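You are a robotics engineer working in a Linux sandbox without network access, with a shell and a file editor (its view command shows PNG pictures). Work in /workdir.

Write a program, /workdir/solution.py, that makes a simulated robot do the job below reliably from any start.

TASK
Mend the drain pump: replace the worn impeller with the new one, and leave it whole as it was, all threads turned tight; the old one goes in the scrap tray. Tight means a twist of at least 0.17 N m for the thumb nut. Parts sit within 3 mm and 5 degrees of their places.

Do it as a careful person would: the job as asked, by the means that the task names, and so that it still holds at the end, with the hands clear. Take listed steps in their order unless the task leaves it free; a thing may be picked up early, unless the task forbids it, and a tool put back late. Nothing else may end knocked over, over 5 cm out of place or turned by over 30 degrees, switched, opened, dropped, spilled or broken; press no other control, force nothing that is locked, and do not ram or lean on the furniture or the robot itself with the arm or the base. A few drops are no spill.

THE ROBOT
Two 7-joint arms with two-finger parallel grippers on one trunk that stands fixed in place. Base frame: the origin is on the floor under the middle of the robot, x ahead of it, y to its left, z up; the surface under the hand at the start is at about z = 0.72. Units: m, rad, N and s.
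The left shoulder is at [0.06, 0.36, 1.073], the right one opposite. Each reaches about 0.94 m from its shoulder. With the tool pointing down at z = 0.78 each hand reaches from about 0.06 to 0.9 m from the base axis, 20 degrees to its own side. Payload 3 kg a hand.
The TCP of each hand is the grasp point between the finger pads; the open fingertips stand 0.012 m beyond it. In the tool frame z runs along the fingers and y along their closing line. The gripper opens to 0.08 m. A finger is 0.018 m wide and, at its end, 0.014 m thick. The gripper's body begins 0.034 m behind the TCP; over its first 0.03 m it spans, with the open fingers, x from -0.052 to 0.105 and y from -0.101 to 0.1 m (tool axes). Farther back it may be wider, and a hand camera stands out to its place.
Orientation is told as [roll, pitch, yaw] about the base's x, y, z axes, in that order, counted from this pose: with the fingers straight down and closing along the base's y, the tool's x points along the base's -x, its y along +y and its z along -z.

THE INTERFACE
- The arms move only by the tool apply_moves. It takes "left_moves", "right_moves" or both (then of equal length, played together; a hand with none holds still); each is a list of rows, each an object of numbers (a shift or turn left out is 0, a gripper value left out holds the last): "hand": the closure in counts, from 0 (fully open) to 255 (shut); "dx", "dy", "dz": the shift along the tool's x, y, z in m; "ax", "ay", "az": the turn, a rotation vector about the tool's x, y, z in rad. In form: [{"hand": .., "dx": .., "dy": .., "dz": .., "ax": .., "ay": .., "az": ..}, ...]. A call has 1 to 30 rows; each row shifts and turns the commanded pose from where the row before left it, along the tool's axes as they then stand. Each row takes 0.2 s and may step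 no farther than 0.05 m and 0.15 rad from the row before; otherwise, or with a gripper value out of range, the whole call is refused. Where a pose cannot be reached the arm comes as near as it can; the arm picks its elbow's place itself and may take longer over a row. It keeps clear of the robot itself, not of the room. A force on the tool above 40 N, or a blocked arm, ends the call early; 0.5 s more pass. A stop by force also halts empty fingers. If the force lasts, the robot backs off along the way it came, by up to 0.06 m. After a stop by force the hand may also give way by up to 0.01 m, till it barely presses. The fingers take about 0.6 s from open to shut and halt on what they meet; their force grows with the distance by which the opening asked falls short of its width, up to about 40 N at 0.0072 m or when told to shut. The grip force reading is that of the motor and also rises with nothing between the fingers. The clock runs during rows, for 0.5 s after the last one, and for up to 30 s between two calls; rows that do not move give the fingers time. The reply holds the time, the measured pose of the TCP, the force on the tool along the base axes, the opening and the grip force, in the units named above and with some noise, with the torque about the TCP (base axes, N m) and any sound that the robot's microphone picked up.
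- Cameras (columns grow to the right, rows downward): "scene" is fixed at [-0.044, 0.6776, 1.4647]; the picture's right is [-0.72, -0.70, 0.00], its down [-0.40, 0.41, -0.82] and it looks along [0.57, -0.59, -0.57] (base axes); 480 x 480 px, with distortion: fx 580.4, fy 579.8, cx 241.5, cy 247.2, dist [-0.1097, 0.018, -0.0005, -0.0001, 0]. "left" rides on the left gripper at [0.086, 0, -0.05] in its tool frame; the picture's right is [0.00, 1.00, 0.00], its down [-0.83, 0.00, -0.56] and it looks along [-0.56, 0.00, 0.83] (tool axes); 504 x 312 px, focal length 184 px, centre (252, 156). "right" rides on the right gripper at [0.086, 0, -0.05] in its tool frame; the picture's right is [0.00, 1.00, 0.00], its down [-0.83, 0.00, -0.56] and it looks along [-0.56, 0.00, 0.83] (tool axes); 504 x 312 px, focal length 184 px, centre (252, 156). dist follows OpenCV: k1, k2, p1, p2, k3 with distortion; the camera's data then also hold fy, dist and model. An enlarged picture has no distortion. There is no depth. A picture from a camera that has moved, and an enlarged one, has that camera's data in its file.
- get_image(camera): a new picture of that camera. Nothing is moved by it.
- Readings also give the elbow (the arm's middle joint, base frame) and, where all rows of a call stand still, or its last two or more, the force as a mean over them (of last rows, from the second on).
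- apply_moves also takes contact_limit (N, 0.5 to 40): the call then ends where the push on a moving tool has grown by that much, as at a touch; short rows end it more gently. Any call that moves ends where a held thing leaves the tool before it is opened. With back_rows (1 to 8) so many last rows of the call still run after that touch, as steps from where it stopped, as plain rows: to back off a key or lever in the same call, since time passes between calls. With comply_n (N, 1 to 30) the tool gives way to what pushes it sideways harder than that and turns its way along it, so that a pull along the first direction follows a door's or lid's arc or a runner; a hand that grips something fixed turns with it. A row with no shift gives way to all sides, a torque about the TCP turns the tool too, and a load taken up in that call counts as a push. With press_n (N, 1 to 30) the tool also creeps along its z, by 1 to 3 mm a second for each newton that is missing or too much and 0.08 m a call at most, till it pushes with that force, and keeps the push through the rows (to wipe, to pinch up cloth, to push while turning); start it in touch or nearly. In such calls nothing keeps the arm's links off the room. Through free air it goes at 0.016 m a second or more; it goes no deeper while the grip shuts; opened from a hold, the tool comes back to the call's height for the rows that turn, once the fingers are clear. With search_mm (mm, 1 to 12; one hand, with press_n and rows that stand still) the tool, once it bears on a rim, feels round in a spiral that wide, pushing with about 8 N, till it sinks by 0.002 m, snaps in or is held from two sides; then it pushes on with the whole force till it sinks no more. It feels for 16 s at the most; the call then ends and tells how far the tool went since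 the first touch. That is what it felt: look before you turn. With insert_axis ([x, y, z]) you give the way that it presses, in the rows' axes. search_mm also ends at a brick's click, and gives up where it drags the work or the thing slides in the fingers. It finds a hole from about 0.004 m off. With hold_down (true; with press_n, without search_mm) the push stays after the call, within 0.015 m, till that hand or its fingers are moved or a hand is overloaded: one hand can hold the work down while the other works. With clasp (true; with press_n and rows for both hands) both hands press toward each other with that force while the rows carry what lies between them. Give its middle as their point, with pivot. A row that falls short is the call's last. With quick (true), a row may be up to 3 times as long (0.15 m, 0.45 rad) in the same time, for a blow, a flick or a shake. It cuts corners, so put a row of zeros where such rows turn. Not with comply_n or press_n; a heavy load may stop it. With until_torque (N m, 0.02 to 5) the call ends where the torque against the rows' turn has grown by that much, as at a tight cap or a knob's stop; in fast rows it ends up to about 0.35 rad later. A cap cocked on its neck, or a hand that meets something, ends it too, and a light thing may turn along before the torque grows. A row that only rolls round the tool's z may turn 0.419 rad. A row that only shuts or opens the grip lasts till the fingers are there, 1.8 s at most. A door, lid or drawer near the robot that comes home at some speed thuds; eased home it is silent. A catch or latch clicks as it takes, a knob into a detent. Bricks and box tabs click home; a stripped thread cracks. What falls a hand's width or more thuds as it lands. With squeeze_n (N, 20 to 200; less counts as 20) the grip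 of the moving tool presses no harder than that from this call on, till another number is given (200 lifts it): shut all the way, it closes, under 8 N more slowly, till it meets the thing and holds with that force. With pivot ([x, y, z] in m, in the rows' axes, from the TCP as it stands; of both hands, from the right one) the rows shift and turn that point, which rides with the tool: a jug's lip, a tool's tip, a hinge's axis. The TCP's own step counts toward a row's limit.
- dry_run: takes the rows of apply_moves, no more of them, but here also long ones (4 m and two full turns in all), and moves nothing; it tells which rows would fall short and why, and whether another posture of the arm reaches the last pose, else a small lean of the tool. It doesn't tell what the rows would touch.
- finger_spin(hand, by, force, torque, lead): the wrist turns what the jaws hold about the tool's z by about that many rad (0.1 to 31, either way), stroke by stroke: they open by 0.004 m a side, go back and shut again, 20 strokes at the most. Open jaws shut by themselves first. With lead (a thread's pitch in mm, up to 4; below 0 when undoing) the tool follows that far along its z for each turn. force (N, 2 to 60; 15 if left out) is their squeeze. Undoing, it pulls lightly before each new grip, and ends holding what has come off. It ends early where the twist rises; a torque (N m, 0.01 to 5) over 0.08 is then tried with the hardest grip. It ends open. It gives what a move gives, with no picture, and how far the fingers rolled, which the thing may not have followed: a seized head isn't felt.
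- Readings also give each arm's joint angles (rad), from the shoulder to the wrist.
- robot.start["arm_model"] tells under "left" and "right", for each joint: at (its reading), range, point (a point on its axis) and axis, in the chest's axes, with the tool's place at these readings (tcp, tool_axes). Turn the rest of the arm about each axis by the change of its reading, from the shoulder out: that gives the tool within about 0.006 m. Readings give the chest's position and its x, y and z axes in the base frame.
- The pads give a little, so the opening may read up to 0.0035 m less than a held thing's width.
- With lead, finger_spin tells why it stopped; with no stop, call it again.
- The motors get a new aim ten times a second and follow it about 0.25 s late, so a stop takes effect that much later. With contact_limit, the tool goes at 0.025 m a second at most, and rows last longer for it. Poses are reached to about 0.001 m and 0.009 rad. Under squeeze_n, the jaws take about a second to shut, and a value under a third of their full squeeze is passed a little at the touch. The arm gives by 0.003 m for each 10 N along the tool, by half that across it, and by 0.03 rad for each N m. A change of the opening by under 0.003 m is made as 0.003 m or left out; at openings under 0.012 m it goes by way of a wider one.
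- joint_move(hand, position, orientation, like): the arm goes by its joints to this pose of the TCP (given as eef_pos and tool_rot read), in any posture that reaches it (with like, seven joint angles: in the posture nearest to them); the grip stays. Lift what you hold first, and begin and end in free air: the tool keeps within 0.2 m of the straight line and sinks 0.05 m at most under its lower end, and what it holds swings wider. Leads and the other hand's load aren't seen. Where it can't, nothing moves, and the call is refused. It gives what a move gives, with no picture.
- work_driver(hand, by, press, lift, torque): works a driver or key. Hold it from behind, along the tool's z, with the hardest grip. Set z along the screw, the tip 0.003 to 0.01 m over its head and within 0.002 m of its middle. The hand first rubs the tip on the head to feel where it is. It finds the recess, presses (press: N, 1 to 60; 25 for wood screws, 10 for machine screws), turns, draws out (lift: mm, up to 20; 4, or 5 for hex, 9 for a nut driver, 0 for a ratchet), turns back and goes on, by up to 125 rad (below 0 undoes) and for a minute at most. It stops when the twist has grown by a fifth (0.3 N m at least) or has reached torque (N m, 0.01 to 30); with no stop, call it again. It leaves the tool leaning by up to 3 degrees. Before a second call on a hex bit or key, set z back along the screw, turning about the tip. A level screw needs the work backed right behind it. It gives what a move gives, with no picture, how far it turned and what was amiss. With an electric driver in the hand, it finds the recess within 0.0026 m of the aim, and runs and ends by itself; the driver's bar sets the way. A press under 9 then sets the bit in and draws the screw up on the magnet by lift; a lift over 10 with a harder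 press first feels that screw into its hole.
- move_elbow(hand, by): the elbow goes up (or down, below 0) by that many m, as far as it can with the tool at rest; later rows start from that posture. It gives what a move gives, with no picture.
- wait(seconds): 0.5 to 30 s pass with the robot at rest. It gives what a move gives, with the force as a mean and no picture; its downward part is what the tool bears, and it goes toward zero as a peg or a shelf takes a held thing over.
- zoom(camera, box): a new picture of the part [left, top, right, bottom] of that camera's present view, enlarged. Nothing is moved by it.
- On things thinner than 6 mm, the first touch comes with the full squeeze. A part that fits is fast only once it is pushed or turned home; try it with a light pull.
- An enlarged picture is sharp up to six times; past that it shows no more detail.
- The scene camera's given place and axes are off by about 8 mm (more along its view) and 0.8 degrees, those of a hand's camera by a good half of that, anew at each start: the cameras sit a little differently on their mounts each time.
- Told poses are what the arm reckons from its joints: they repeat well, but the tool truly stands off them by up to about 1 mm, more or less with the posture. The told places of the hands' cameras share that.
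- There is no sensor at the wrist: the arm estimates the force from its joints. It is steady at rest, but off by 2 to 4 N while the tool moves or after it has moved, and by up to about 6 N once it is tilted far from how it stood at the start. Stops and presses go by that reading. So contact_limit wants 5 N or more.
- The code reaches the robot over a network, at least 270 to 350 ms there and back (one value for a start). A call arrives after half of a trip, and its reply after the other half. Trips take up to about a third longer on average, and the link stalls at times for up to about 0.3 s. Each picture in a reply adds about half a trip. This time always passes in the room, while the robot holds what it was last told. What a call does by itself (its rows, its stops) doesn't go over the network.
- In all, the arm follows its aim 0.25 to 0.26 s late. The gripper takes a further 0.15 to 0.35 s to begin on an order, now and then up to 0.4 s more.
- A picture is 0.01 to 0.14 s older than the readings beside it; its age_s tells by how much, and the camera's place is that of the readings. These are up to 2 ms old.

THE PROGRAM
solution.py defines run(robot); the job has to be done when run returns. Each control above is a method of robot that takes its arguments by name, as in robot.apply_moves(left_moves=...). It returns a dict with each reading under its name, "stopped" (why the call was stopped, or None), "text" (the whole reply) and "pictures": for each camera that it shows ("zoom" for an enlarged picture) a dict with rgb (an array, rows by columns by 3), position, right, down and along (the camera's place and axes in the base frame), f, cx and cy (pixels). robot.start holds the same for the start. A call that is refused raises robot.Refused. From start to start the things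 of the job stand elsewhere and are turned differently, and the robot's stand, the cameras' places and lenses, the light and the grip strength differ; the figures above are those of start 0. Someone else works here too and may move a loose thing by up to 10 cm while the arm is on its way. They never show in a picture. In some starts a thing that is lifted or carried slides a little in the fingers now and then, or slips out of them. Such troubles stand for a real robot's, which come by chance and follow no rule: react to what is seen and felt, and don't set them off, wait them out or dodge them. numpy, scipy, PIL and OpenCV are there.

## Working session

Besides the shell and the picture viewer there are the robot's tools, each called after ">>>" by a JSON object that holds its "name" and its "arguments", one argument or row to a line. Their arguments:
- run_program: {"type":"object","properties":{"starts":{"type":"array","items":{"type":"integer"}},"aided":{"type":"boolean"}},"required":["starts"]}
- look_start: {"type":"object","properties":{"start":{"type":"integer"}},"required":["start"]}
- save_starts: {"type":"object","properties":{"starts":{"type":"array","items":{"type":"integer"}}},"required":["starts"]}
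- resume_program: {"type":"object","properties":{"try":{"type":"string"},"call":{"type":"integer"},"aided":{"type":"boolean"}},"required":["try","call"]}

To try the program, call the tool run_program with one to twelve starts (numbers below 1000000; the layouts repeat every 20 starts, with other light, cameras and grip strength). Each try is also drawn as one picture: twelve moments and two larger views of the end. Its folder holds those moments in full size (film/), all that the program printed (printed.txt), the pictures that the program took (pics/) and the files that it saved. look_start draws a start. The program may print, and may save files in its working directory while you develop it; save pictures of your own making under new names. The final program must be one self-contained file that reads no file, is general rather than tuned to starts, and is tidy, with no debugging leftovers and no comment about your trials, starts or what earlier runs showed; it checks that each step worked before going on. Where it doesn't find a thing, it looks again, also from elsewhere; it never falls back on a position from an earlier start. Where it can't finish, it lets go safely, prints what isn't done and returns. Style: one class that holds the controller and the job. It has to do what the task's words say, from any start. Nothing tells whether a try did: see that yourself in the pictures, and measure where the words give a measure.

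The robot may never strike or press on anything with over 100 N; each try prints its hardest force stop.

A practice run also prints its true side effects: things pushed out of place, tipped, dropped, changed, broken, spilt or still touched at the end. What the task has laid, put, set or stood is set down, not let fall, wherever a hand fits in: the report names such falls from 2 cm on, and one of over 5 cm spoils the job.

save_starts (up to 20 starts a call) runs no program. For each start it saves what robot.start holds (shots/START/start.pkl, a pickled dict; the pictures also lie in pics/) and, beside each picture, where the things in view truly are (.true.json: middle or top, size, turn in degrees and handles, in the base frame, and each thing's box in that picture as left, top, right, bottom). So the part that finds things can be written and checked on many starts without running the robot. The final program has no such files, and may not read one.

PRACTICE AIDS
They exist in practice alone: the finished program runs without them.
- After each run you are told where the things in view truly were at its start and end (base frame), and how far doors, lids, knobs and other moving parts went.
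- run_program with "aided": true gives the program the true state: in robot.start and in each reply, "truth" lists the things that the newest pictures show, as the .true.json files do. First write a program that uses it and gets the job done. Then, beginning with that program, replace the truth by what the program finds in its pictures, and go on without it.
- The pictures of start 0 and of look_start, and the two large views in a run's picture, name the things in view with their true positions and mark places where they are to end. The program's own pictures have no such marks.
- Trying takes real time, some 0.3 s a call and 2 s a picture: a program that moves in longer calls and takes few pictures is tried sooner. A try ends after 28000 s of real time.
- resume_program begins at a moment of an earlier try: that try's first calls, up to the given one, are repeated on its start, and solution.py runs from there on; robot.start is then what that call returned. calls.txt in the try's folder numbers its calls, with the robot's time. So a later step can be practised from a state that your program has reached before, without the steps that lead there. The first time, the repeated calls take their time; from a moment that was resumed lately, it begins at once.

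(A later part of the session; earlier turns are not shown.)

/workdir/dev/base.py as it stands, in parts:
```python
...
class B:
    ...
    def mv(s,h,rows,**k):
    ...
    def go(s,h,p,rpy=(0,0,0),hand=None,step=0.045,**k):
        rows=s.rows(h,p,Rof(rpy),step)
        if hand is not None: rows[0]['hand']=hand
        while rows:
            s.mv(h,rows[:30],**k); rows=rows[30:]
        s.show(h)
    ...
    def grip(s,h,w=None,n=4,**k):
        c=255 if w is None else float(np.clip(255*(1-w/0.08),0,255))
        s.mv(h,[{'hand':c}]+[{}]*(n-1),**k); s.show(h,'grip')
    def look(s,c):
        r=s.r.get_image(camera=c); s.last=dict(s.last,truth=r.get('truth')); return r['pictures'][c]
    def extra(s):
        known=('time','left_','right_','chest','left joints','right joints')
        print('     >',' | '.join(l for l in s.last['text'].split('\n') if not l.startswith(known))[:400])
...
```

>>> {"name": "resume_program", "arguments": {
  "try": "runs/015_start13",
  "call": 408,
  "aided": true
}}

```text
start 13: the program ran to its end; ended at 983 s after 71 calls; force stops 0; side effects: pump nut1 is still touched; picture: runs/016_start13/film.png
truly, at the start (base frame, m): new impeller middle [0.469, 0.196, 0.735], turned 75.0 degrees; yellow strainer middle [0.39, 0.03, 0.809], turned -90.0 degrees; grey pump cover middle [0.405, 0.03, 0.822], turned -90.0 degrees; thumb nut middle [0.45, 0.03, 0.801], turned -90.0 degrees; thumb nut middle [0.36, 0.082, 0.801], turned -90.0 degrees; thumb nut middle [0.36, -0.022, 0.801], turned -90.0 degrees; scrap tray top [0.383, -0.233, 0.724], turned -73.0 degrees; pump leaflet middle [0.678, -0.055, 0.853], turned -90.0 degrees; scrap tray middle [0.383, -0.233, 0.735], turned -73.0 degrees
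truly, at the end (base frame, m): grey pump cover middle [0.404, 0.031, 0.823], turned -90.0 degrees; thumb nut middle [0.285, 0.235, 0.729], turned 55.0 degrees; thumb nut middle [0.36, 0.082, 0.801], turned -131.0 degrees; thumb nut middle [0.28, -0.109, 0.729], turned -124.0 degrees; worn impeller middle [0.382, -0.234, 0.739], turned -90.0 degrees; scrap tray top [0.383, -0.233, 0.724], turned -73.0 degrees; scrap tray middle [0.383, -0.233, 0.735], turned -73.0 degrees; pump leaflet middle [0.678, -0.055, 0.853], turned -90.0 degrees
 -0.346] F [1.0, 0.4, 1.3] T [-0.22, 0.31, -0.03] w 0.0327 g 0.1 stop None
t0 0.14 turn t 947.9 [0.3597, 0.0819, 0.813] [-0.002, -0.003, -1.749] F [-2.4, -1.6, 0.6] T [-0.07, 0.08, 0.23] w 0.0243 g 16.3 stop None
     > 
    nut [0.36, 0.082, 0.801] 13.0 0 [0.792, 0.81]
grip t 950.3 [0.3597, 0.0819, 0.813] [-0.002, -0.004, -1.745] F [0.8, 0.6, 0.5] T [-0.04, 0.11, 0.22] w 0.0331 g 0.0 stop None
 t 953.1 [0.3613, 0.0817, 0.8128] [0.002, -0.007, -0.345] F [0.0, 1.4, 0.5] T [-0.13, -0.06, 0.03] w 0.0331 g 0.0 stop None
t0 0.17 turn t 959.9 [0.3598, 0.0811, 0.8126] [0.0, 0.0, -1.751] F [-3.3, -2.6, 1.7] T [-0.15, 0.06, 0.23] w 0.0243 g 16.5 stop None
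     > 
    nut [0.36, 0.082, 0.801] -67.0 0 [0.792, 0.81]
grip t 961.7 [0.3605, 0.0819, 0.8127] [0.0, -0.002, -1.751] F [1.5, 0.1, 0.9] T [-0.01, 0.15, 0.04] w 0.0334 g 0.1 stop None
 t 964.5 [0.3607, 0.0821, 0.813] [0.002, -0.004, -0.344] F [0.5, 0.6, 0.4] T [-0.4, 0.0, 0.09] w 0.0334 g 0.0 stop None
t0 0.09 turn t 971.1 [0.3601, 0.0816, 0.8128] [0.0, -0.004, -1.319] F [1.6, 0.4, 0.4] T [-0.21, 0.01, 0.14] w 0.0239 g 17.2 stop stopped in row 16 (left hand): the torque grew by the amount asked; the commanded pose is now the measured one
     > stopped in row 16 (left hand): the torque grew by the amount asked; the commanded pose is now the measured one
    nut [0.36, 0.082, 0.801] -123.0 0 [0.792, 0.81]
more t 972.9 [0.3601, 0.0816, 0.8128] [0.0, -0.003, -1.337] F [1.3, 0.5, 0.4] T [-0.34, 0.05, -0.06] w 0.0239 g 18.1 stop None
     > 
more t 974.3 [0.3601, 0.0816, 0.8128] [0.0, -0.003, -1.355] F [0.8, 1.0, 0.5] T [-0.29, 0.03, -0.01] w 0.0239 g 17.4 stop None
     > 
more t 975.6 [0.36, 0.0816, 0.8128] [0.0, -0.003, -1.379] F [1.6, 0.1, 1.1] T [-0.19, 0.21, 0.07] w 0.0239 g 17.8 stop None
     > 
more t 977.0 [0.36, 0.0816, 0.8128] [-0.002, -0.004, -1.396] F [0.9, 0.6, 0.7] T [-0.09, 0.28, 0.07] w 0.0239 g 17.2 stop None
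     > 
more t 978.4 [0.36, 0.0816, 0.8128] [-0.002, -0.004, -1.419] F [1.1, 1.1, 0.7] T [-0.24, 0.09, -0.08] w 0.0239 g 16.7 stop None
     > 
more t 979.8 [0.36, 0.0816, 0.8128] [-0.002, -0.005, -1.438] F [1.1, 0.8, 1.7] T [-0.24, 0.29, 0.08] w 0.0239 g 17.0 stop None
     > 
more t 981.2 [0.36, 0.0816, 0.8128] [-0.002, -0.005, -1.454] F [0.8, 0.2, 1.6] T [-0.16, 0.31, -0.01] w 0.0239 g 17.4 stop None
     > 
more t 982.5 [0.36, 0.0816, 0.8128] [-0.002, -0.005, -1.479] F [1.5, 0.6, 1.7] T [-0.14, 0.22, 0.02] w 0.0239 g 17.1 stop None
     > 
    nut [0.36, 0.082, 0.801] -131.0 0 [0.792, 0.81]
```

```bash
cd /workdir; d=$(ls -d runs/* | tail -1); grep -v -E "^ t|^grip|^ *> *$" $d/printed.txt | cut -c1-200 | sed 's/ *> *$//; s/stop None//'; tail -1 $d/calls.txt
```

```text
settle 2 t 819.4 [0.3595, 0.0818, 0.8329] [0.002, 0.003, -0.347] F [0.0, 0.6, 0.6] T [-0.34, 0.25, 0.26] w 0.0239 g 16.7 
P cmd 0.8317 [0.3594, 0.0818, 0.8318] [0.3, 1.1, 0.5]
P cmd 0.8302 [0.3591, 0.0819, 0.8305] [0.1, 0.9, 0.7]
P cmd 0.8287 [0.3592, 0.0819, 0.8286] [0.2, 0.2, 1.1]
P cmd 0.8272 [0.3592, 0.0819, 0.8275] [0.5, -0.3, 0.9]
P cmd 0.8257 [0.3595, 0.0817, 0.8258] [1.4, -0.6, 1.6]
P cmd 0.8242 [0.3597, 0.0818, 0.8244] [0.5, -0.5, 1.2]
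P cmd 0.8227 [0.3595, 0.082, 0.8227] [0.3, -1.1, 1.5]
P cmd 0.8212 [0.3595, 0.0819, 0.8216] [-0.3, -0.9, 0.7]
P cmd 0.8197 [0.3598, 0.0822, 0.8212] [0.8, 0.0, 2.9]
P cmd 0.8182 [0.3598, 0.0822, 0.8212] [-1.4, 0.1, 9.9]
    nut [0.36, 0.082, 0.807] -65.0 0 [0.798, 0.816]
turn t 835.8 [0.3598, 0.0822, 0.8206] [0.005, 0.0, -1.744] F [1.4, 3.2, 12.1] T [-0.18, -0.04, 0.13] w 0.0239 g 16.8 
    nut [0.36, 0.082, 0.807] -145.0 0 [0.798, 0.816]
turn t 842.0 [0.3599, 0.0824, 0.8176] [0.003, -0.002, -1.752] F [3.8, 1.4, -0.2] T [-0.12, 0.08, -0.04] w 0.0243 g 17.0 
    nut [0.36, 0.082, 0.806] 135.0 0 [0.797, 0.815]
turn t 847.6 [0.3599, 0.0826, 0.8178] [0.004, 0.003, -1.751] F [2.4, 0.9, 1.4] T [0.16, -0.19, -0.09] w 0.0243 g 17.1 
    nut [0.36, 0.082, 0.806] 55.0 0 [0.797, 0.815]
x3 t 861.1 [0.3594, 0.0824, 0.8172] [0.004, -0.003, -0.344] F [0.5, -0.1, 0.0] T [-0.14, 0.09, -0.17] w 0.0334 g 0.0 
    nut [0.36, 0.082, 0.806] 173.0 0 [0.797, 0.815]
x3 t 872.1 [0.3594, 0.0823, 0.8169] [0.003, -0.005, -0.346] F [0.6, -0.6, -0.1] T [-0.11, 0.13, -0.02] w 0.0334 g 0.0 
    nut [0.36, 0.082, 0.805] -68.0 0 [0.796, 0.814]
x3 t 883.5 [0.3595, 0.0821, 0.8159] [0.005, -0.002, -0.344] F [0.3, 0.3, 0.9] T [-0.2, -0.05, 0.1] w 0.0334 g 0.0 
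    nut [0.36, 0.082, 0.804] 52.0 0 [0.795, 0.813]
x3 t 894.1 [0.3597, 0.0825, 0.8154] [0.002, -0.004, -0.344] F [-0.6, 0.1, 0.8] T [-0.34, 0.21, 0.0] w 0.0334 g 0.1 
    nut [0.36, 0.082, 0.804] 174.0 0 [0.795, 0.813]
x3 t 905.5 [0.3592, 0.0827, 0.8145] [0.004, -0.004, -0.342] F [0.5, 0.9, 0.3] T [-0.22, 0.08, 0.13] w 0.0334 g 0.1 
    nut [0.36, 0.082, 0.803] -68.0 0 [0.794, 0.812]
x3 t 916.9 [0.3593, 0.0826, 0.814] [0.004, -0.004, -0.344] F [0.5, 0.9, 0.3] T [-0.09, -0.04, 0.08] w 0.0334 g 0.1 
    nut [0.36, 0.082, 0.802] 52.0 0 [0.793, 0.811]
x3 t 928.1 [0.3591, 0.0823, 0.8132] [0.007, -0.002, -0.347] F [0.1, 0.0, 1.3] T [-0.08, -0.25, 0.15] w 0.0334 g 0.1 
    nut [0.36, 0.082, 0.802] 172.0 0 [0.793, 0.811]
t0 0.1 turn t 935.9 [0.36, 0.0826, 0.8129] [0.0, 0.004, -1.747] F [3.7, 2.3, 1.6] T [-0.35, 0.05, -0.03] w 0.0239 g 17.4 
    nut [0.36, 0.082, 0.801] 93.0 0 [0.792, 0.81]
t0 0.14 turn t 947.9 [0.3597, 0.0819, 0.813] [-0.002, -0.003, -1.749] F [-2.4, -1.6, 0.6] T [-0.07, 0.08, 0.23] w 0.0243 g 16.3 
    nut [0.36, 0.082, 0.801] 13.0 0 [0.792, 0.81]
t0 0.17 turn t 959.9 [0.3598, 0.0811, 0.8126] [0.0, 0.0, -1.751] F [-3.3, -2.6, 1.7] T [-0.15, 0.06, 0.23] w 0.0243 g 16.5 
    nut [0.36, 0.082, 0.801] -67.0 0 [0.792, 0.81]
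t0 0.09 turn t 971.1 [0.3601, 0.0816, 0.8128] [0.0, -0.004, -1.319] F [1.6, 0.4, 0.4] T [-0.21, 0.01, 0.14] w 0.0239 g 17.2 stop stopped in row 16 (left hand): the torque grew by the amount asked; the
     > stopped in row 16 (left hand): the torque grew by the amount asked; the commanded pose is now the measured one
    nut [0.36, 0.082, 0.801] -123.0 0 [0.792, 0.81]
more t 972.9 [0.3601, 0.0816, 0.8128] [0.0, -0.003, -1.337] F [1.3, 0.5, 0.4] T [-0.34, 0.05, -0.06] w 0.0239 g 18.1 
more t 974.3 [0.3601, 0.0816, 0.8128] [0.0, -0.003, -1.355] F [0.8, 1.0, 0.5] T [-0.29, 0.03, -0.01] w 0.0239 g 17.4 
more t 975.6 [0.36, 0.0816, 0.8128] [0.0, -0.003, -1.379] F [1.6, 0.1, 1.1] T [-0.19, 0.21, 0.07] w 0.0239 g 17.8 
more t 977.0 [0.36, 0.0816, 0.8128] [-0.002, -0.004, -1.396] F [0.9, 0.6, 0.7] T [-0.09, 0.28, 0.07] w 0.0239 g 17.2 
more t 978.4 [0.36, 0.0816, 0.8128] [-0.002, -0.004, -1.419] F [1.1, 1.1, 0.7] T [-0.24, 0.09, -0.08] w 0.0239 g 16.7 
more t 979.8 [0.36, 0.0816, 0.8128] [-0.002, -0.005, -1.438] F [1.1, 0.8, 1.7] T [-0.24, 0.29, 0.08] w 0.0239 g 17.0 
more t 981.2 [0.36, 0.0816, 0.8128] [-0.002, -0.005, -1.454] F [0.8, 0.2, 1.6] T [-0.16, 0.31, -0.01] w 0.0239 g 17.4 
more t 982.5 [0.36, 0.0816, 0.8128] [-0.002, -0.005, -1.479] F [1.5, 0.6, 1.7] T [-0.14, 0.22, 0.02] w 0.0239 g 17.1 
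    nut [0.36, 0.082, 0.801] -131.0 0 [0.792, 0.81]
479 982.8 s get_image
```

```bash
cd /workdir; ls; ls dev runs; cat dev/base.py; echo ------; cat dev/e1.py; cat dev/m.py; nproc; free -g
```

```text
dev
pics
runs
shots
solution.py
start0
view
dev:
base.py
e1.py
m.py
mont.py

runs:
002_start13
003_start13
004_start13
005_start13
006_start13
007_start13
008_start13
009_start13
010_start13
011_start13
012_start13
013_start13
014_start13
015_start13
016_start13
import numpy as np, cv2, pickle, json
from scipy.spatial.transform import Rotation as Rot
R0=np.diag([-1.,1,-1])
def Rof(rpy): return Rot.from_euler('xyz',rpy).as_matrix()@R0
class B:
    def __init__(s,robot):
        s.r=robot; s.last=robot.start; s.n=0
        s.cmd={h:(np.array(s.last[h+'_eef_pos']),Rof(s.last[h+'_tool_rot'])) for h in('left','right')}
    def pose(s,h): return np.array(s.last[h+'_eef_pos']),Rof(s.last[h+'_tool_rot'])
    def rows(s,h,p,R,step=0.045,ang=0.14,frm=None):
        p0,Ra=frm or s.cmd[h]
        rv=Rot.from_matrix(Ra.T@R).as_rotvec(); d=np.array(p)-p0
        n=int(max(1,np.ceil(np.linalg.norm(d)/step),np.ceil(np.linalg.norm(rv)/ang)))
        out=[]; pc,Rc=p0,Ra
        for i in range(1,n+1):
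            l=np.round(Rc.T@(p0+d*i/n-pc),4)
            a=np.round(Rot.from_matrix(Rc.T@Ra@Rot.from_rotvec(rv*i/n).as_matrix()).as_rotvec(),3)
            out.append(dict(dx=l[0],dy=l[1],dz=l[2],ax=a[0],ay=a[1],az=a[2]))
            pc=pc+Rc@l; Rc=Rc@Rot.from_rotvec(a).as_matrix()
        return [{k:float(v) for k,v in o.items()} for o in out]
    def mv(s,h,rows,**k):
        s.last=s.r.apply_moves(**{h+'_moves':rows},**k)
        if s.last['stopped'] or 'press_n' in k or 'comply_n' in k: s.cmd[h]=s.pose(h)
        else:
            p,R=s.cmd[h]
            for r in rows:
                p=p+R@[r.get(a,0) for a in('dx','dy','dz')]; R=R@Rot.from_rotvec([r.get(a,0) for a in('ax','ay','az')]).as_matrix()
            s.cmd[h]=p,R
        return s.last
    def go(s,h,p,rpy=(0,0,0),hand=None,step=0.045,**k):
        rows=s.rows(h,p,Rof(rpy),step)
        if hand is not None: rows[0]['hand']=hand
        while rows:
            s.mv(h,rows[:30],**k); rows=rows[30:]
        s.show(h)
    def show(s,h,t=''):
        l=s.last
        print(t,'t',l['time'],l[h+'_eef_pos'],l[h+'_tool_rot'],'F',l[h+'_contact_force'],'T',l[h+'_wrist_torque'],'w',l[h+'_width'],'g',l[h+'_gripper_force'],'stop',l['stopped'])
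    def proj(s,pic,P):
        d=np.array(P)-pic['position']
        return np.array([pic['cx']+pic['f']*(d@pic['right'])/(d@pic['along']),pic['cy']+pic['f']*(d@pic['down'])/(d@pic['along'])])
    def img(s,c):
        return s.r.get_image(camera=c)['pictures'][c]
    def zoom(s,c,box):
        r=s.r.zoom(camera=c,box=[int(round(b)) for b in box]); return r['pictures']['zoom']
    def zoomat(s,c,pic,P,half):
        H,W=pic['rgb'].shape[:2]; u=np.clip(s.proj(pic,P),half,[W-half,H-half]); return s.zoom(c,[u[0]-half,u[1]-half,u[0]+half,u[1]+half])
    def truth(s,names=None):
        t=s.last.get('truth')
        if isinstance(t,dict): t=t['things']
        for o in t or []:
            if 'leaflet' in o['name'] or 'tray' in o['name']: continue
            if names and not any(n in o['name'] for n in names): continue
            print('   ',{k:v for k,v in o.items() if k!='box'})
    def grip(s,h,w=None,n=4,**k):
        c=255 if w is None else float(np.clip(255*(1-w/0.08),0,255))
        s.mv(h,[{'hand':c}]+[{}]*(n-1),**k); s.show(h,'grip')
    def look(s,c):
        r=s.r.get_image(camera=c); s.last=dict(s.last,truth=r.get('truth')); return r['pictures'][c]
    def extra(s):
        known=('time','left_','right_','chest','left joints','right joints')
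        print('     >',' | '.join(l for l in s.last['text'].split('\n') if not l.startswith(known))[:400])
    def settle(s,h,p,rpy=(0,0,0),n=3,tol=0.00025):
        p=np.array(p); R=Rof(rpy)
        s.mv(h,s.rows(h,p,R))
        for i in range(n):
            pm,Rm=s.pose(h); e=p-pm; er=Rot.from_matrix(R@Rm.T).as_rotvec()
            if np.linalg.norm(e[:2])<tol and np.linalg.norm(er)<0.004: break
            pc,Rc=s.cmd[h]; s.mv(h,s.rows(h,pc+e,Rot.from_rotvec(er).as_matrix()@Rc))
        s.show(h,'settle %d'%i)
------
h='left'
C=np.array([0.39,0.03,0])
def nut(b,N):
    b.look(h); t=b.last['truth']
    if isinstance(t,dict): t=t['things']
    for o in t:
        if o['name']=='thumb nut' and np.hypot(*(np.array(o['centre'][:2])-N[:2]))<0.02:
            print('    nut',o['centre'],o['yaw'],o['tilt'],o['foot_top_z']); return o
def run(robot):
    if 'left_eef_pos' not in robot.start: robot.start=robot.wait(seconds=0.5)
    b=B(robot)
    P=np.array([0.278,0.169,0]); N=C+[-0.03,0.052,0]; y0=-np.pi/3; A=0.7
    b.go(h,[0.32,0.14,0.9],hand=140); b.go(h,P+[0,0,0.8]); b.go(h,P+[0,0,0.7425],contact_limit=8); b.grip(h,squeeze_n=20,n=2)
    b.go(h,P+[0,0,0.8]); b.go(h,[0.31,0.14,0.87]); b.go(h,N+[0,0,0.87],(0,0,y0+A))
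    b.settle(h,N+[-0.0005,0,0.833],(0,0,y0+A))
    for i in range(10):
        b.mv(h,[{'dz':0.0015},{},{}]); l=b.last
        print('P cmd %.4f'%b.cmd[h][0][2],l[h+'_eef_pos'],l[h+'_contact_force'],l['stopped'] or '',end=' '); b.extra()
        if l[h+'_contact_force'][2]>4: break
    nut(b,N)
    fw=[{'hand':255},{'az':0.35},{'az':0.35,'dz':0.0001},{'az':0.35},{'az':0.35,'dz':0.0001}]
    bk=[{'hand':150}]+[{'az':-0.35}]*4
    for i in range(3):
        b.mv(h,fw+[{},{}]); b.show(h,'turn'); b.extra(); nut(b,N); b.mv(h,bk)
    for i in range(7):
        b.mv(h,(fw+bk)*3); b.show(h,'x3'); b.extra(); nut(b,N)
    for i in range(9):
        b.mv(h,[{'hand':255},{},{}]); t0=b.last[h+'_wrist_torque'][2]
        b.mv(h,[{'az':0.07}]*20,until_torque=0.15); print('t0',t0,end=' '); b.show(h,'turn'); b.extra(); st=b.last['stopped']
        nut(b,N)
        if st and i>2:
            for j in range(8):
                b.mv(h,[{'az':0.02},{},{}]); b.show(h,'more'); b.extra()
            nut(b,N)
            break
        b.grip(h,0.033,n=1); b.go(h,[N[0],N[1],b.cmd[h][0][2]-0.0002],(0,0,y0+A))
import sys,cv2,glob,numpy as np
# usage: m.py out cols flip files...
out,cols,flip=sys.argv[1],int(sys.argv[2]),int(sys.argv[3]); fs=sys.argv[4:]
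ims=[cv2.imread(f) for f in fs]
if flip: ims=[i[::-1,::-1].copy() for i in ims]
H=max(i.shape[0] for i in ims);W=max(i.shape[1] for i in ims)
o=[]
for f,i in zip(fs,ims):
    c=np.zeros((H,W,3),np.uint8); c[:i.shape[0],:i.shape[1]]=i
    cv2.putText(c,f.split('/')[-1][:-4],(3,14),0,0.5,(0,0,255),1); o.append(c)
while len(o)%cols:o.append(o[0]*0)
cv2.imwrite('view/'+out+'.png',np.vstack([np.hstack(o[r:r+cols]) for r in range(0,len(o),cols)]))
2
               total        used        free      shared  buff/cache   available
Mem:               3           0           3           0           0           3
Swap:              0           0           0
```

View /workdir/start0/pics/000_scene.png

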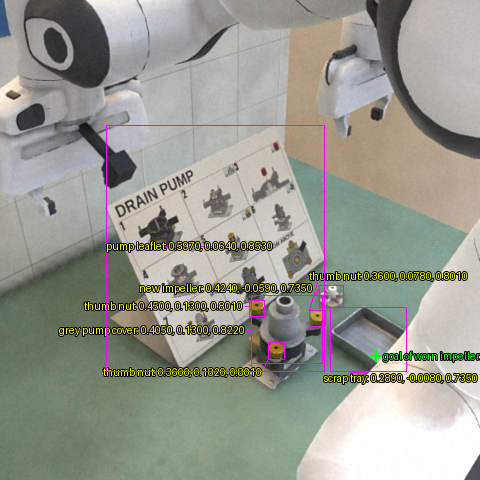

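```bash
cd /workdir; tail -30 runs/016_start13/calls.txt | cut -c1-250; tail -40 runs/016_start13/printed.txt | cut -c1-250; ls runs/016_start13; ls view pics | head -80
```

```text
450 917.2 s get_image
451 928.1 s apply_moves
452 928.4 s get_image
453 930.7 s apply_moves
454 935.9 s apply_moves
455 936.2 s get_image
456 938.0 s apply_moves
457 940.9 s apply_moves
458 943.1 s apply_moves
459 947.9 s apply_moves
460 948.2 s get_image
461 950.3 s apply_moves
462 953.1 s apply_moves
463 955.1 s apply_moves
464 959.9 s apply_moves
465 960.2 s get_image
466 961.7 s apply_moves
467 964.5 s apply_moves
468 966.5 s apply_moves
469 971.1 s apply_moves
470 971.4 s get_image
471 972.9 s apply_moves
472 974.3 s apply_moves
473 975.6 s apply_moves
474 977.0 s apply_moves
475 978.4 s apply_moves
476 979.8 s apply_moves
477 981.2 s apply_moves
478 982.5 s apply_moves
479 982.8 s get_image
     > 
    nut [0.36, 0.082, 0.802] 52.0 0 [0.793, 0.811]
x3 t 928.1 [0.3591, 0.0823, 0.8132] [0.007, -0.002, -0.347] F [0.1, 0.0, 1.3] T [-0.08, -0.25, 0.15] w 0.0334 g 0.1 stop None
     > 
    nut [0.36, 0.082, 0.802] 172.0 0 [0.793, 0.811]
t0 0.1 turn t 935.9 [0.36, 0.0826, 0.8129] [0.0, 0.004, -1.747] F [3.7, 2.3, 1.6] T [-0.35, 0.05, -0.03] w 0.0239 g 17.4 stop None
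     > 
    nut [0.36, 0.082, 0.801] 93.0 0 [0.792, 0.81]
grip t 938.0 [0.3591, 0.082, 0.814] [0.0, 0.004, -1.749] F [0.6, 1.5, 1.0] T [-0.24, 0.17, -0.09] w 0.0327 g 0.1 stop None
 t 940.9 [0.3602, 0.0823, 0.8133] [0.0, 0.0, -0.346] F [1.0, 0.4, 1.3] T [-0.22, 0.31, -0.03] w 0.0327 g 0.1 stop None
t0 0.14 turn t 947.9 [0.3597, 0.0819, 0.813] [-0.002, -0.003, -1.749] F [-2.4, -1.6, 0.6] T [-0.07, 0.08, 0.23] w 0.0243 g 16.3 stop None
     > 
    nut [0.36, 0.082, 0.801] 13.0 0 [0.792, 0.81]
grip t 950.3 [0.3597, 0.0819, 0.813] [-0.002, -0.004, -1.745] F [0.8, 0.6, 0.5] T [-0.04, 0.11, 0.22] w 0.0331 g 0.0 stop None
 t 953.1 [0.3613, 0.0817, 0.8128] [0.002, -0.007, -0.345] F [0.0, 1.4, 0.5] T [-0.13, -0.06, 0.03] w 0.0331 g 0.0 stop None
t0 0.17 turn t 959.9 [0.3598, 0.0811, 0.8126] [0.0, 0.0, -1.751] F [-3.3, -2.6, 1.7] T [-0.15, 0.06, 0.23] w 0.0243 g 16.5 stop None
     > 
    nut [0.36, 0.082, 0.801] -67.0 0 [0.792, 0.81]
grip t 961.7 [0.3605, 0.0819, 0.8127] [0.0, -0.002, -1.751] F [1.5, 0.1, 0.9] T [-0.01, 0.15, 0.04] w 0.0334 g 0.1 stop None
 t 964.5 [0.3607, 0.0821, 0.813] [0.002, -0.004, -0.344] F [0.5, 0.6, 0.4] T [-0.4, 0.0, 0.09] w 0.0334 g 0.0 stop None
t0 0.09 turn t 971.1 [0.3601, 0.0816, 0.8128] [0.0, -0.004, -1.319] F [1.6, 0.4, 0.4] T [-0.21, 0.01, 0.14] w 0.0239 g 17.2 stop stopped in row 16 (left hand): the torque grew by the amount asked; the commanded pose is now the measured one
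     > stopped in row 16 (left hand): the torque grew by the amount asked; the commanded pose is now the measured one
    nut [0.36, 0.082, 0.801] -123.0 0 [0.792, 0.81]
more t 972.9 [0.3601, 0.0816, 0.8128] [0.0, -0.003, -1.337] F [1.3, 0.5, 0.4] T [-0.34, 0.05, -0.06] w 0.0239 g 18.1 stop None
     > 
more t 974.3 [0.3601, 0.0816, 0.8128] [0.0, -0.003, -1.355] F [0.8, 1.0, 0.5] T [-0.29, 0.03, -0.01] w 0.0239 g 17.4 stop None
     > 
more t 975.6 [0.36, 0.0816, 0.8128] [0.0, -0.003, -1.379] F [1.6, 0.1, 1.1] T [-0.19, 0.21, 0.07] w 0.0239 g 17.8 stop None
     > 
more t 977.0 [0.36, 0.0816, 0.8128] [-0.002, -0.004, -1.396] F [0.9, 0.6, 0.7] T [-0.09, 0.28, 0.07] w 0.0239 g 17.2 stop None
     > 
more t 978.4 [0.36, 0.0816, 0.8128] [-0.002, -0.004, -1.419] F [1.1, 1.1, 0.7] T [-0.24, 0.09, -0.08] w 0.0239 g 16.7 stop None
     > 
more t 979.8 [0.36, 0.0816, 0.8128] [-0.002, -0.005, -1.438] F [1.1, 0.8, 1.7] T [-0.24, 0.29, 0.08] w 0.0239 g 17.0 stop None
     > 
more t 981.2 [0.36, 0.0816, 0.8128] [-0.002, -0.005, -1.454] F [0.8, 0.2, 1.6] T [-0.16, 0.31, -0.01] w 0.0239 g 17.4 stop None
     > 
more t 982.5 [0.36, 0.0816, 0.8128] [-0.002, -0.005, -1.479] F [1.5, 0.6, 1.7] T [-0.14, 0.22, 0.02] w 0.0239 g 17.1 stop None
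     > 
    nut [0.36, 0.082, 0.801] -131.0 0 [0.792, 0.81]
calls.txt
film
film.png
pics
printed.txt
solution.py
pics:

view:
a.png
leaf.png
m_left.png
m_right.png
m_scene0.png
m_scene1.png
```

```bash
cd /workdir; cat > dev/e1.py <<'EOF'
h='left'
C=np.array([0.39,0.03,0])
N=C+[-0.03,0.052,0]
def nut(b,N):
    b.look(h); t=b.last['truth']
    if isinstance(t,dict): t=t['things']
    for o in t:
        if o['name']=='thumb nut' and np.hypot(*(np.array(o['centre'][:2])-N[:2]))<0.02:
            print('    nut',o['centre'],o['yaw'],o['tilt'],o['foot_top_z']); return o
def tq(b,n=8):
    T=[]
    for i in range(n):
        b.last=b.r.wait(seconds=0.5); T.append(b.last[h+'_wrist_torque'])
    print('   Tq',np.round(np.mean(T,0),3),np.round(np.std(T,0),3),b.last[h+'_tool_rot'],b.last[h+'_gripper_force'])
def run(robot):
    if 'left_eef_pos' not in robot.start: robot.start=robot.wait(seconds=0.5)
    b=B(robot)
    print(robot.start['text']); print(list(robot.start.keys()))
    tq(b); nut(b,N)
    b.grip(h,0.033,n=3); tq(b); nut(b,N)
    b.go(h,[N[0],N[1],0.813],(0,0,-0.6)); tq(b)
    b.grip(h,squeeze_n=200); tq(b); nut(b,N)
    for i in range(8):
        b.mv(h,[{'az':0.05},{},{}]); b.extra(); tq(b,6); nut(b,N)
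    b.grip(h,0.033,n=3); tq(b); nut(b,N)
EOF
cat dev/base.py dev/e1.py > solution.py
```

```text
(no output)
```

>>> {"name": "resume_program", "arguments": {
  "try": "016_start13",
  "call": 479,
  "aided": true
}}

```text
start 13: the program ran to its end; ended at 1120 s after 112 calls; force stops 0; side effects: none; picture: runs/017_start13/film.png
truly, at the start (base frame, m): new impeller middle [0.469, 0.196, 0.735], turned 75.0 degrees; yellow strainer middle [0.39, 0.03, 0.809], turned -90.0 degrees; grey pump cover middle [0.405, 0.03, 0.822], turned -90.0 degrees; thumb nut middle [0.45, 0.03, 0.801], turned -90.0 degrees; thumb nut middle [0.36, 0.082, 0.801], turned -90.0 degrees; thumb nut middle [0.36, -0.022, 0.801], turned -90.0 degrees; scrap tray top [0.383, -0.233, 0.724], turned -73.0 degrees; pump leaflet middle [0.678, -0.055, 0.853], turned -90.0 degrees; scrap tray middle [0.383, -0.233, 0.735], turned -73.0 degrees
truly, at the end (base frame, m): grey pump cover middle [0.404, 0.031, 0.823], turned -90.0 degrees; thumb nut middle [0.285, 0.235, 0.729], turned 55.0 degrees; thumb nut middle [0.36, 0.082, 0.801], turned -154.0 degrees; thumb nut middle [0.28, -0.109, 0.729], turned -124.0 degrees; worn impeller middle [0.382, -0.234, 0.739], turned -90.0 degrees; scrap tray top [0.383, -0.233, 0.724], turned -73.0 degrees; scrap tray middle [0.383, -0.233, 0.735], turned -73.0 degrees; pump leaflet middle [0.678, -0.055, 0.853], turned -90.0 degrees
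, 'left_wrist_torque', 'left_width', 'left_gripper_force', 'left_joint angles', 'left_elbow', 'right_eef_pos', 'right_tool_rot', 'right_contact_force', 'right_wrist_torque', 'right_width', 'right_gripper_force', 'right_joint angles', 'right_elbow', 'chest position', 'chest axes', 'taken', 'truth', 'pictures', 'arm_model']
   Tq [-0.128  0.24  -0.008] [0.019 0.027 0.007] [-0.003, -0.005, -1.478] 16.6
    nut [0.36, 0.082, 0.801] -131.0 0 [0.792, 0.81]
grip t 995.5 [0.3599, 0.0813, 0.8127] [-0.002, -0.004, -1.48] F [0.6, 0.4, 2.2] T [-0.08, 0.0, 0.02] w 0.0327 g 0.2 stop None
   Tq [-0.061  0.016  0.02 ] [0.009 0.009 0.   ] [-0.002, -0.004, -1.48] 0.1
    nut [0.36, 0.082, 0.801] -131.0 0 [0.792, 0.81]
 t 1008.3 [0.3602, 0.0829, 0.8128] [0.0, 0.002, -0.597] F [-0.1, -0.6, 0.4] T [-0.03, 0.12, -0.02] w 0.0327 g 0.0 stop None
   Tq [-0.039  0.101 -0.019] [0.011 0.008 0.003] [0.0, 0.002, -0.6] 0.1
grip t 1020.6 [0.3598, 0.0821, 0.8127] [-0.002, 0.002, -0.602] F [-1.0, -2.4, 0.7] T [-0.19, 0.1, -0.01] w 0.0239 g 43.9 stop None
   Tq [-0.2    0.101 -0.001] [0.01  0.011 0.011] [-0.002, 0.002, -0.601] 43.9
    nut [0.36, 0.082, 0.801] -131.0 0 [0.792, 0.81]
     > 
   Tq [-0.183  0.003  0.025] [0.005 0.007 0.005] [0.0, 0.002, -0.649] 44.2
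    nut [0.36, 0.082, 0.801] -134.0 0 [0.792, 0.81]
     > 
   Tq [-0.07  -0.085  0.047] [0.    0.005 0.007] [0.0, 0.002, -0.698] 43.8
    nut [0.36, 0.082, 0.801] -137.0 0 [0.792, 0.81]
     > 
   Tq [-0.2    0.073  0.04 ] [0.012 0.005 0.015] [0.0, 0.001, -0.747] 43.8
    nut [0.36, 0.082, 0.801] -139.0 0 [0.792, 0.81]
     > 
   Tq [ 0.055  0.215 -0.033] [0.046 0.062 0.018] [0.0, 0.002, -0.798] 43.8
    nut [0.36, 0.082, 0.801] -142.0 0 [0.792, 0.81]
     > 
   Tq [-0.003  0.157  0.172] [0.029 0.039 0.017] [0.002, 0.002, -0.846] 44.0
    nut [0.36, 0.082, 0.801] -145.0 0 [0.792, 0.81]
     > 
   Tq [-0.027  0.273  0.225] [0.007 0.005 0.008] [0.0, 0.002, -0.901] 43.6
    nut [0.36, 0.082, 0.801] -148.0 0 [0.792, 0.81]
     > 
   Tq [-0.01  -0.082  0.21 ] [0.006 0.007 0.   ] [0.0, 0.0, -0.947] 43.8
    nut [0.36, 0.082, 0.801] -151.0 0 [0.792, 0.81]
     > 
   Tq [-0.233 -0.01   0.205] [0.009 0.029 0.008] [0.0, 0.0, -1.002] 44.0
    nut [0.36, 0.082, 0.801] -154.0 0 [0.792, 0.81]
grip t 1108.9 [0.3598, 0.082, 0.8126] [-0.002, 0.0, -1.002] F [0.5, -0.5, -0.7] T [-0.22, -0.02, 0.19] w 0.0338 g 0.0 stop None
   Tq [-0.241 -0.011  0.189] [0.011 0.003 0.003] [-0.002, 0.0, -1.002] 0.1
    nut [0.36, 0.082, 0.801] -154.0 0 [0.792, 0.81]
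```

```bash
cd /workdir; tail -3 runs/017_start13/calls.txt; cat > dev/e1.py <<'EOF'
h='left'
C=np.array([0.39,0.03,0])
N=C+[-0.03,0.052,0]
def nut(b,N):
    b.look(h); t=b.last['truth']
    if isinstance(t,dict): t=t['things']
    for o in t:
        if o['name']=='thumb nut' and np.hypot(*(np.array(o['centre'][:2])-N[:2]))<0.02:
            return o['yaw'],o['centre'][2]
def run(robot):
    if 'left_eef_pos' not in robot.start: robot.start=robot.wait(seconds=0.5)
    b=B(robot)
    for k in range(3):
        b.go(h,[N[0],N[1],0.8128],(0,0,-0.4))
        b.grip(h,squeeze_n=200)
        for i in range(13):
            b.mv(h,[{'az':0.1},{},{}]); l=b.last
            print(l[h+'_tool_rot'][2],l[h+'_wrist_torque'][2],l[h+'_contact_force'],l[h+'_eef_pos'][2],nut(b,N),end=' '); b.extra()
        b.grip(h,0.033,n=3)
EOF
cat dev/base.py dev/e1.py > solution.py
```

```text
589 1117.9 s wait
590 1119.2 s wait
591 1119.4 s get_image
```

>>> {"name": "resume_program", "arguments": {
  "try": "017_start13",
  "call": 590,
  "aided": true
}}

```text
start 13: the program ran to its end; ended at 1208 s after 87 calls; force stops 0; side effects: none; picture: runs/018_start13/film.png
truly, at the start (base frame, m): new impeller middle [0.469, 0.196, 0.735], turned 75.0 degrees; yellow strainer middle [0.39, 0.03, 0.809], turned -90.0 degrees; grey pump cover middle [0.405, 0.03, 0.822], turned -90.0 degrees; thumb nut middle [0.45, 0.03, 0.801], turned -90.0 degrees; thumb nut middle [0.36, 0.082, 0.801], turned -90.0 degrees; thumb nut middle [0.36, -0.022, 0.801], turned -90.0 degrees; scrap tray top [0.383, -0.233, 0.724], turned -73.0 degrees; pump leaflet middle [0.678, -0.055, 0.853], turned -90.0 degrees; scrap tray middle [0.383, -0.233, 0.735], turned -73.0 degrees
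truly, at the end (base frame, m): grey pump cover middle [0.404, 0.031, 0.822], turned -90.0 degrees; thumb nut middle [0.285, 0.235, 0.729], turned 55.0 degrees; thumb nut middle [0.36, 0.082, 0.8], turned 126.0 degrees; thumb nut middle [0.28, -0.109, 0.729], turned -124.0 degrees; worn impeller middle [0.382, -0.234, 0.739], turned -90.0 degrees; scrap tray top [0.383, -0.233, 0.724], turned -73.0 degrees; scrap tray middle [0.383, -0.233, 0.735], turned -73.0 degrees; pump leaflet middle [0.678, -0.055, 0.853], turned -90.0 degrees
.4, 0.4, 1.3] 0.8134 (143.0, 0.8)      > 
-1.592 0.09 [1.0, -0.4, -0.3] 0.8134 (139.0, 0.8)      > 
-1.695 0.15 [0.8, 0.2, -0.1] 0.8134 (138.0, 0.8)      > 
grip t 1148.0 [0.3597, 0.0823, 0.8134] [0.003, 0.002, -1.696] F [1.2, 0.2, 0.0] T [-0.05, 0.21, 0.04] w 0.0331 g 0.1 stop None
 t 1150.8 [0.36, 0.0826, 0.8132] [0.004, 0.002, -0.398] F [0.3, 0.5, 1.3] T [-0.2, 0.09, 0.21] w 0.0331 g 0.0 stop None
grip t 1152.6 [0.3598, 0.0823, 0.8132] [0.003, 0.002, -0.402] F [0.1, -0.4, 1.2] T [-0.28, 0.11, 0.24] w 0.0236 g 44.7 stop None
-0.488 0.1 [0.5, 0.1, 1.8] 0.8132 (137.0, 0.8)      > 
-0.592 0.29 [0.5, 1.0, 1.1] 0.8132 (136.0, 0.8)      > 
-0.69 0.12 [0.9, -0.1, 2.2] 0.8131 (135.0, 0.8)      > 
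-0.795 0.24 [-1.0, 1.5, 1.4] 0.8131 (134.0, 0.8)      > 
-0.892 0.27 [0.0, 0.3, 0.8] 0.8131 (134.0, 0.8)      > 
-0.998 0.03 [2.9, -2.1, 0.6] 0.8131 (134.0, 0.8)      > 
-1.095 0.34 [0.9, 1.8, 1.5] 0.8131 (133.0, 0.8)      > 
-1.192 0.28 [0.2, 1.3, 0.5] 0.8131 (132.0, 0.8)      > 
-1.291 0.13 [0.5, 0.1, 0.3] 0.8131 (131.0, 0.8)      > 
-1.393 0.22 [1.7, 0.3, 1.0] 0.813 (131.0, 0.8)      > 
-1.492 0.1 [1.1, -0.5, 1.1] 0.813 (131.0, 0.8)      > 
-1.597 0.04 [1.3, 0.1, 1.8] 0.813 (131.0, 0.8)      > 
-1.695 0.35 [0.0, -1.4, 0.6] 0.813 (130.0, 0.8)      > 
grip t 1177.8 [0.3597, 0.0823, 0.8131] [0.002, 0.0, -1.696] F [0.6, -1.3, 0.5] T [0.19, 0.08, 0.15] w 0.0334 g 0.1 stop None
 t 1180.5 [0.3599, 0.0824, 0.8139] [0.004, -0.002, -0.391] F [0.7, 0.5, 0.7] T [-0.13, 0.13, 0.13] w 0.0334 g 0.0 stop None
grip t 1182.5 [0.3597, 0.0824, 0.8136] [0.003, -0.002, -0.395] F [0.9, 0.9, 0.3] T [-0.25, 0.2, 0.2] w 0.0239 g 44.0 stop None
-0.498 0.15 [0.5, 0.4, 0.7] 0.8136 (130.0, 0.8)      > 
-0.593 0.1 [-0.5, -0.1, 1.3] 0.8136 (130.0, 0.8)      > 
-0.688 0.24 [-0.6, 1.1, 0.9] 0.8136 (129.0, 0.8)      > 
-0.789 0.45 [1.4, -0.8, 0.6] 0.8135 (128.0, 0.8)      > 
-0.893 0.2 [-0.1, -0.7, -1.2] 0.8135 (128.0, 0.8)      > 
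-0.997 0.23 [0.0, 0.5, 0.9] 0.8135 (128.0, 0.8)      > 
-1.098 -0.04 [-0.3, 0.1, -0.3] 0.8135 (128.0, 0.8)      > 
-1.19 0.37 [0.3, 1.0, -0.1] 0.8135 (127.0, 0.8)      > 
-1.29 0.42 [2.1, 0.3, -0.6] 0.8135 (126.0, 0.8)      > 
-1.389 0.17 [0.0, 0.0, 1.2] 0.8135 (126.0, 0.8)      > 
-1.494 0.01 [-0.4, -0.4, 0.7] 0.8135 (126.0, 0.8)      > 
-1.597 0.18 [-0.2, 0.1, 0.3] 0.8135 (126.0, 0.8)      > 
-1.696 0.43 [1.1, 0.7, 0.4] 0.8135 (126.0, 0.8)      > 
grip t 1207.8 [0.3596, 0.0821, 0.8135] [0.002, 0.002, -1.696] F [1.2, 1.2, 0.3] T [-0.23, 0.1, 0.33] w 0.0334 g 0.1 stop None
```

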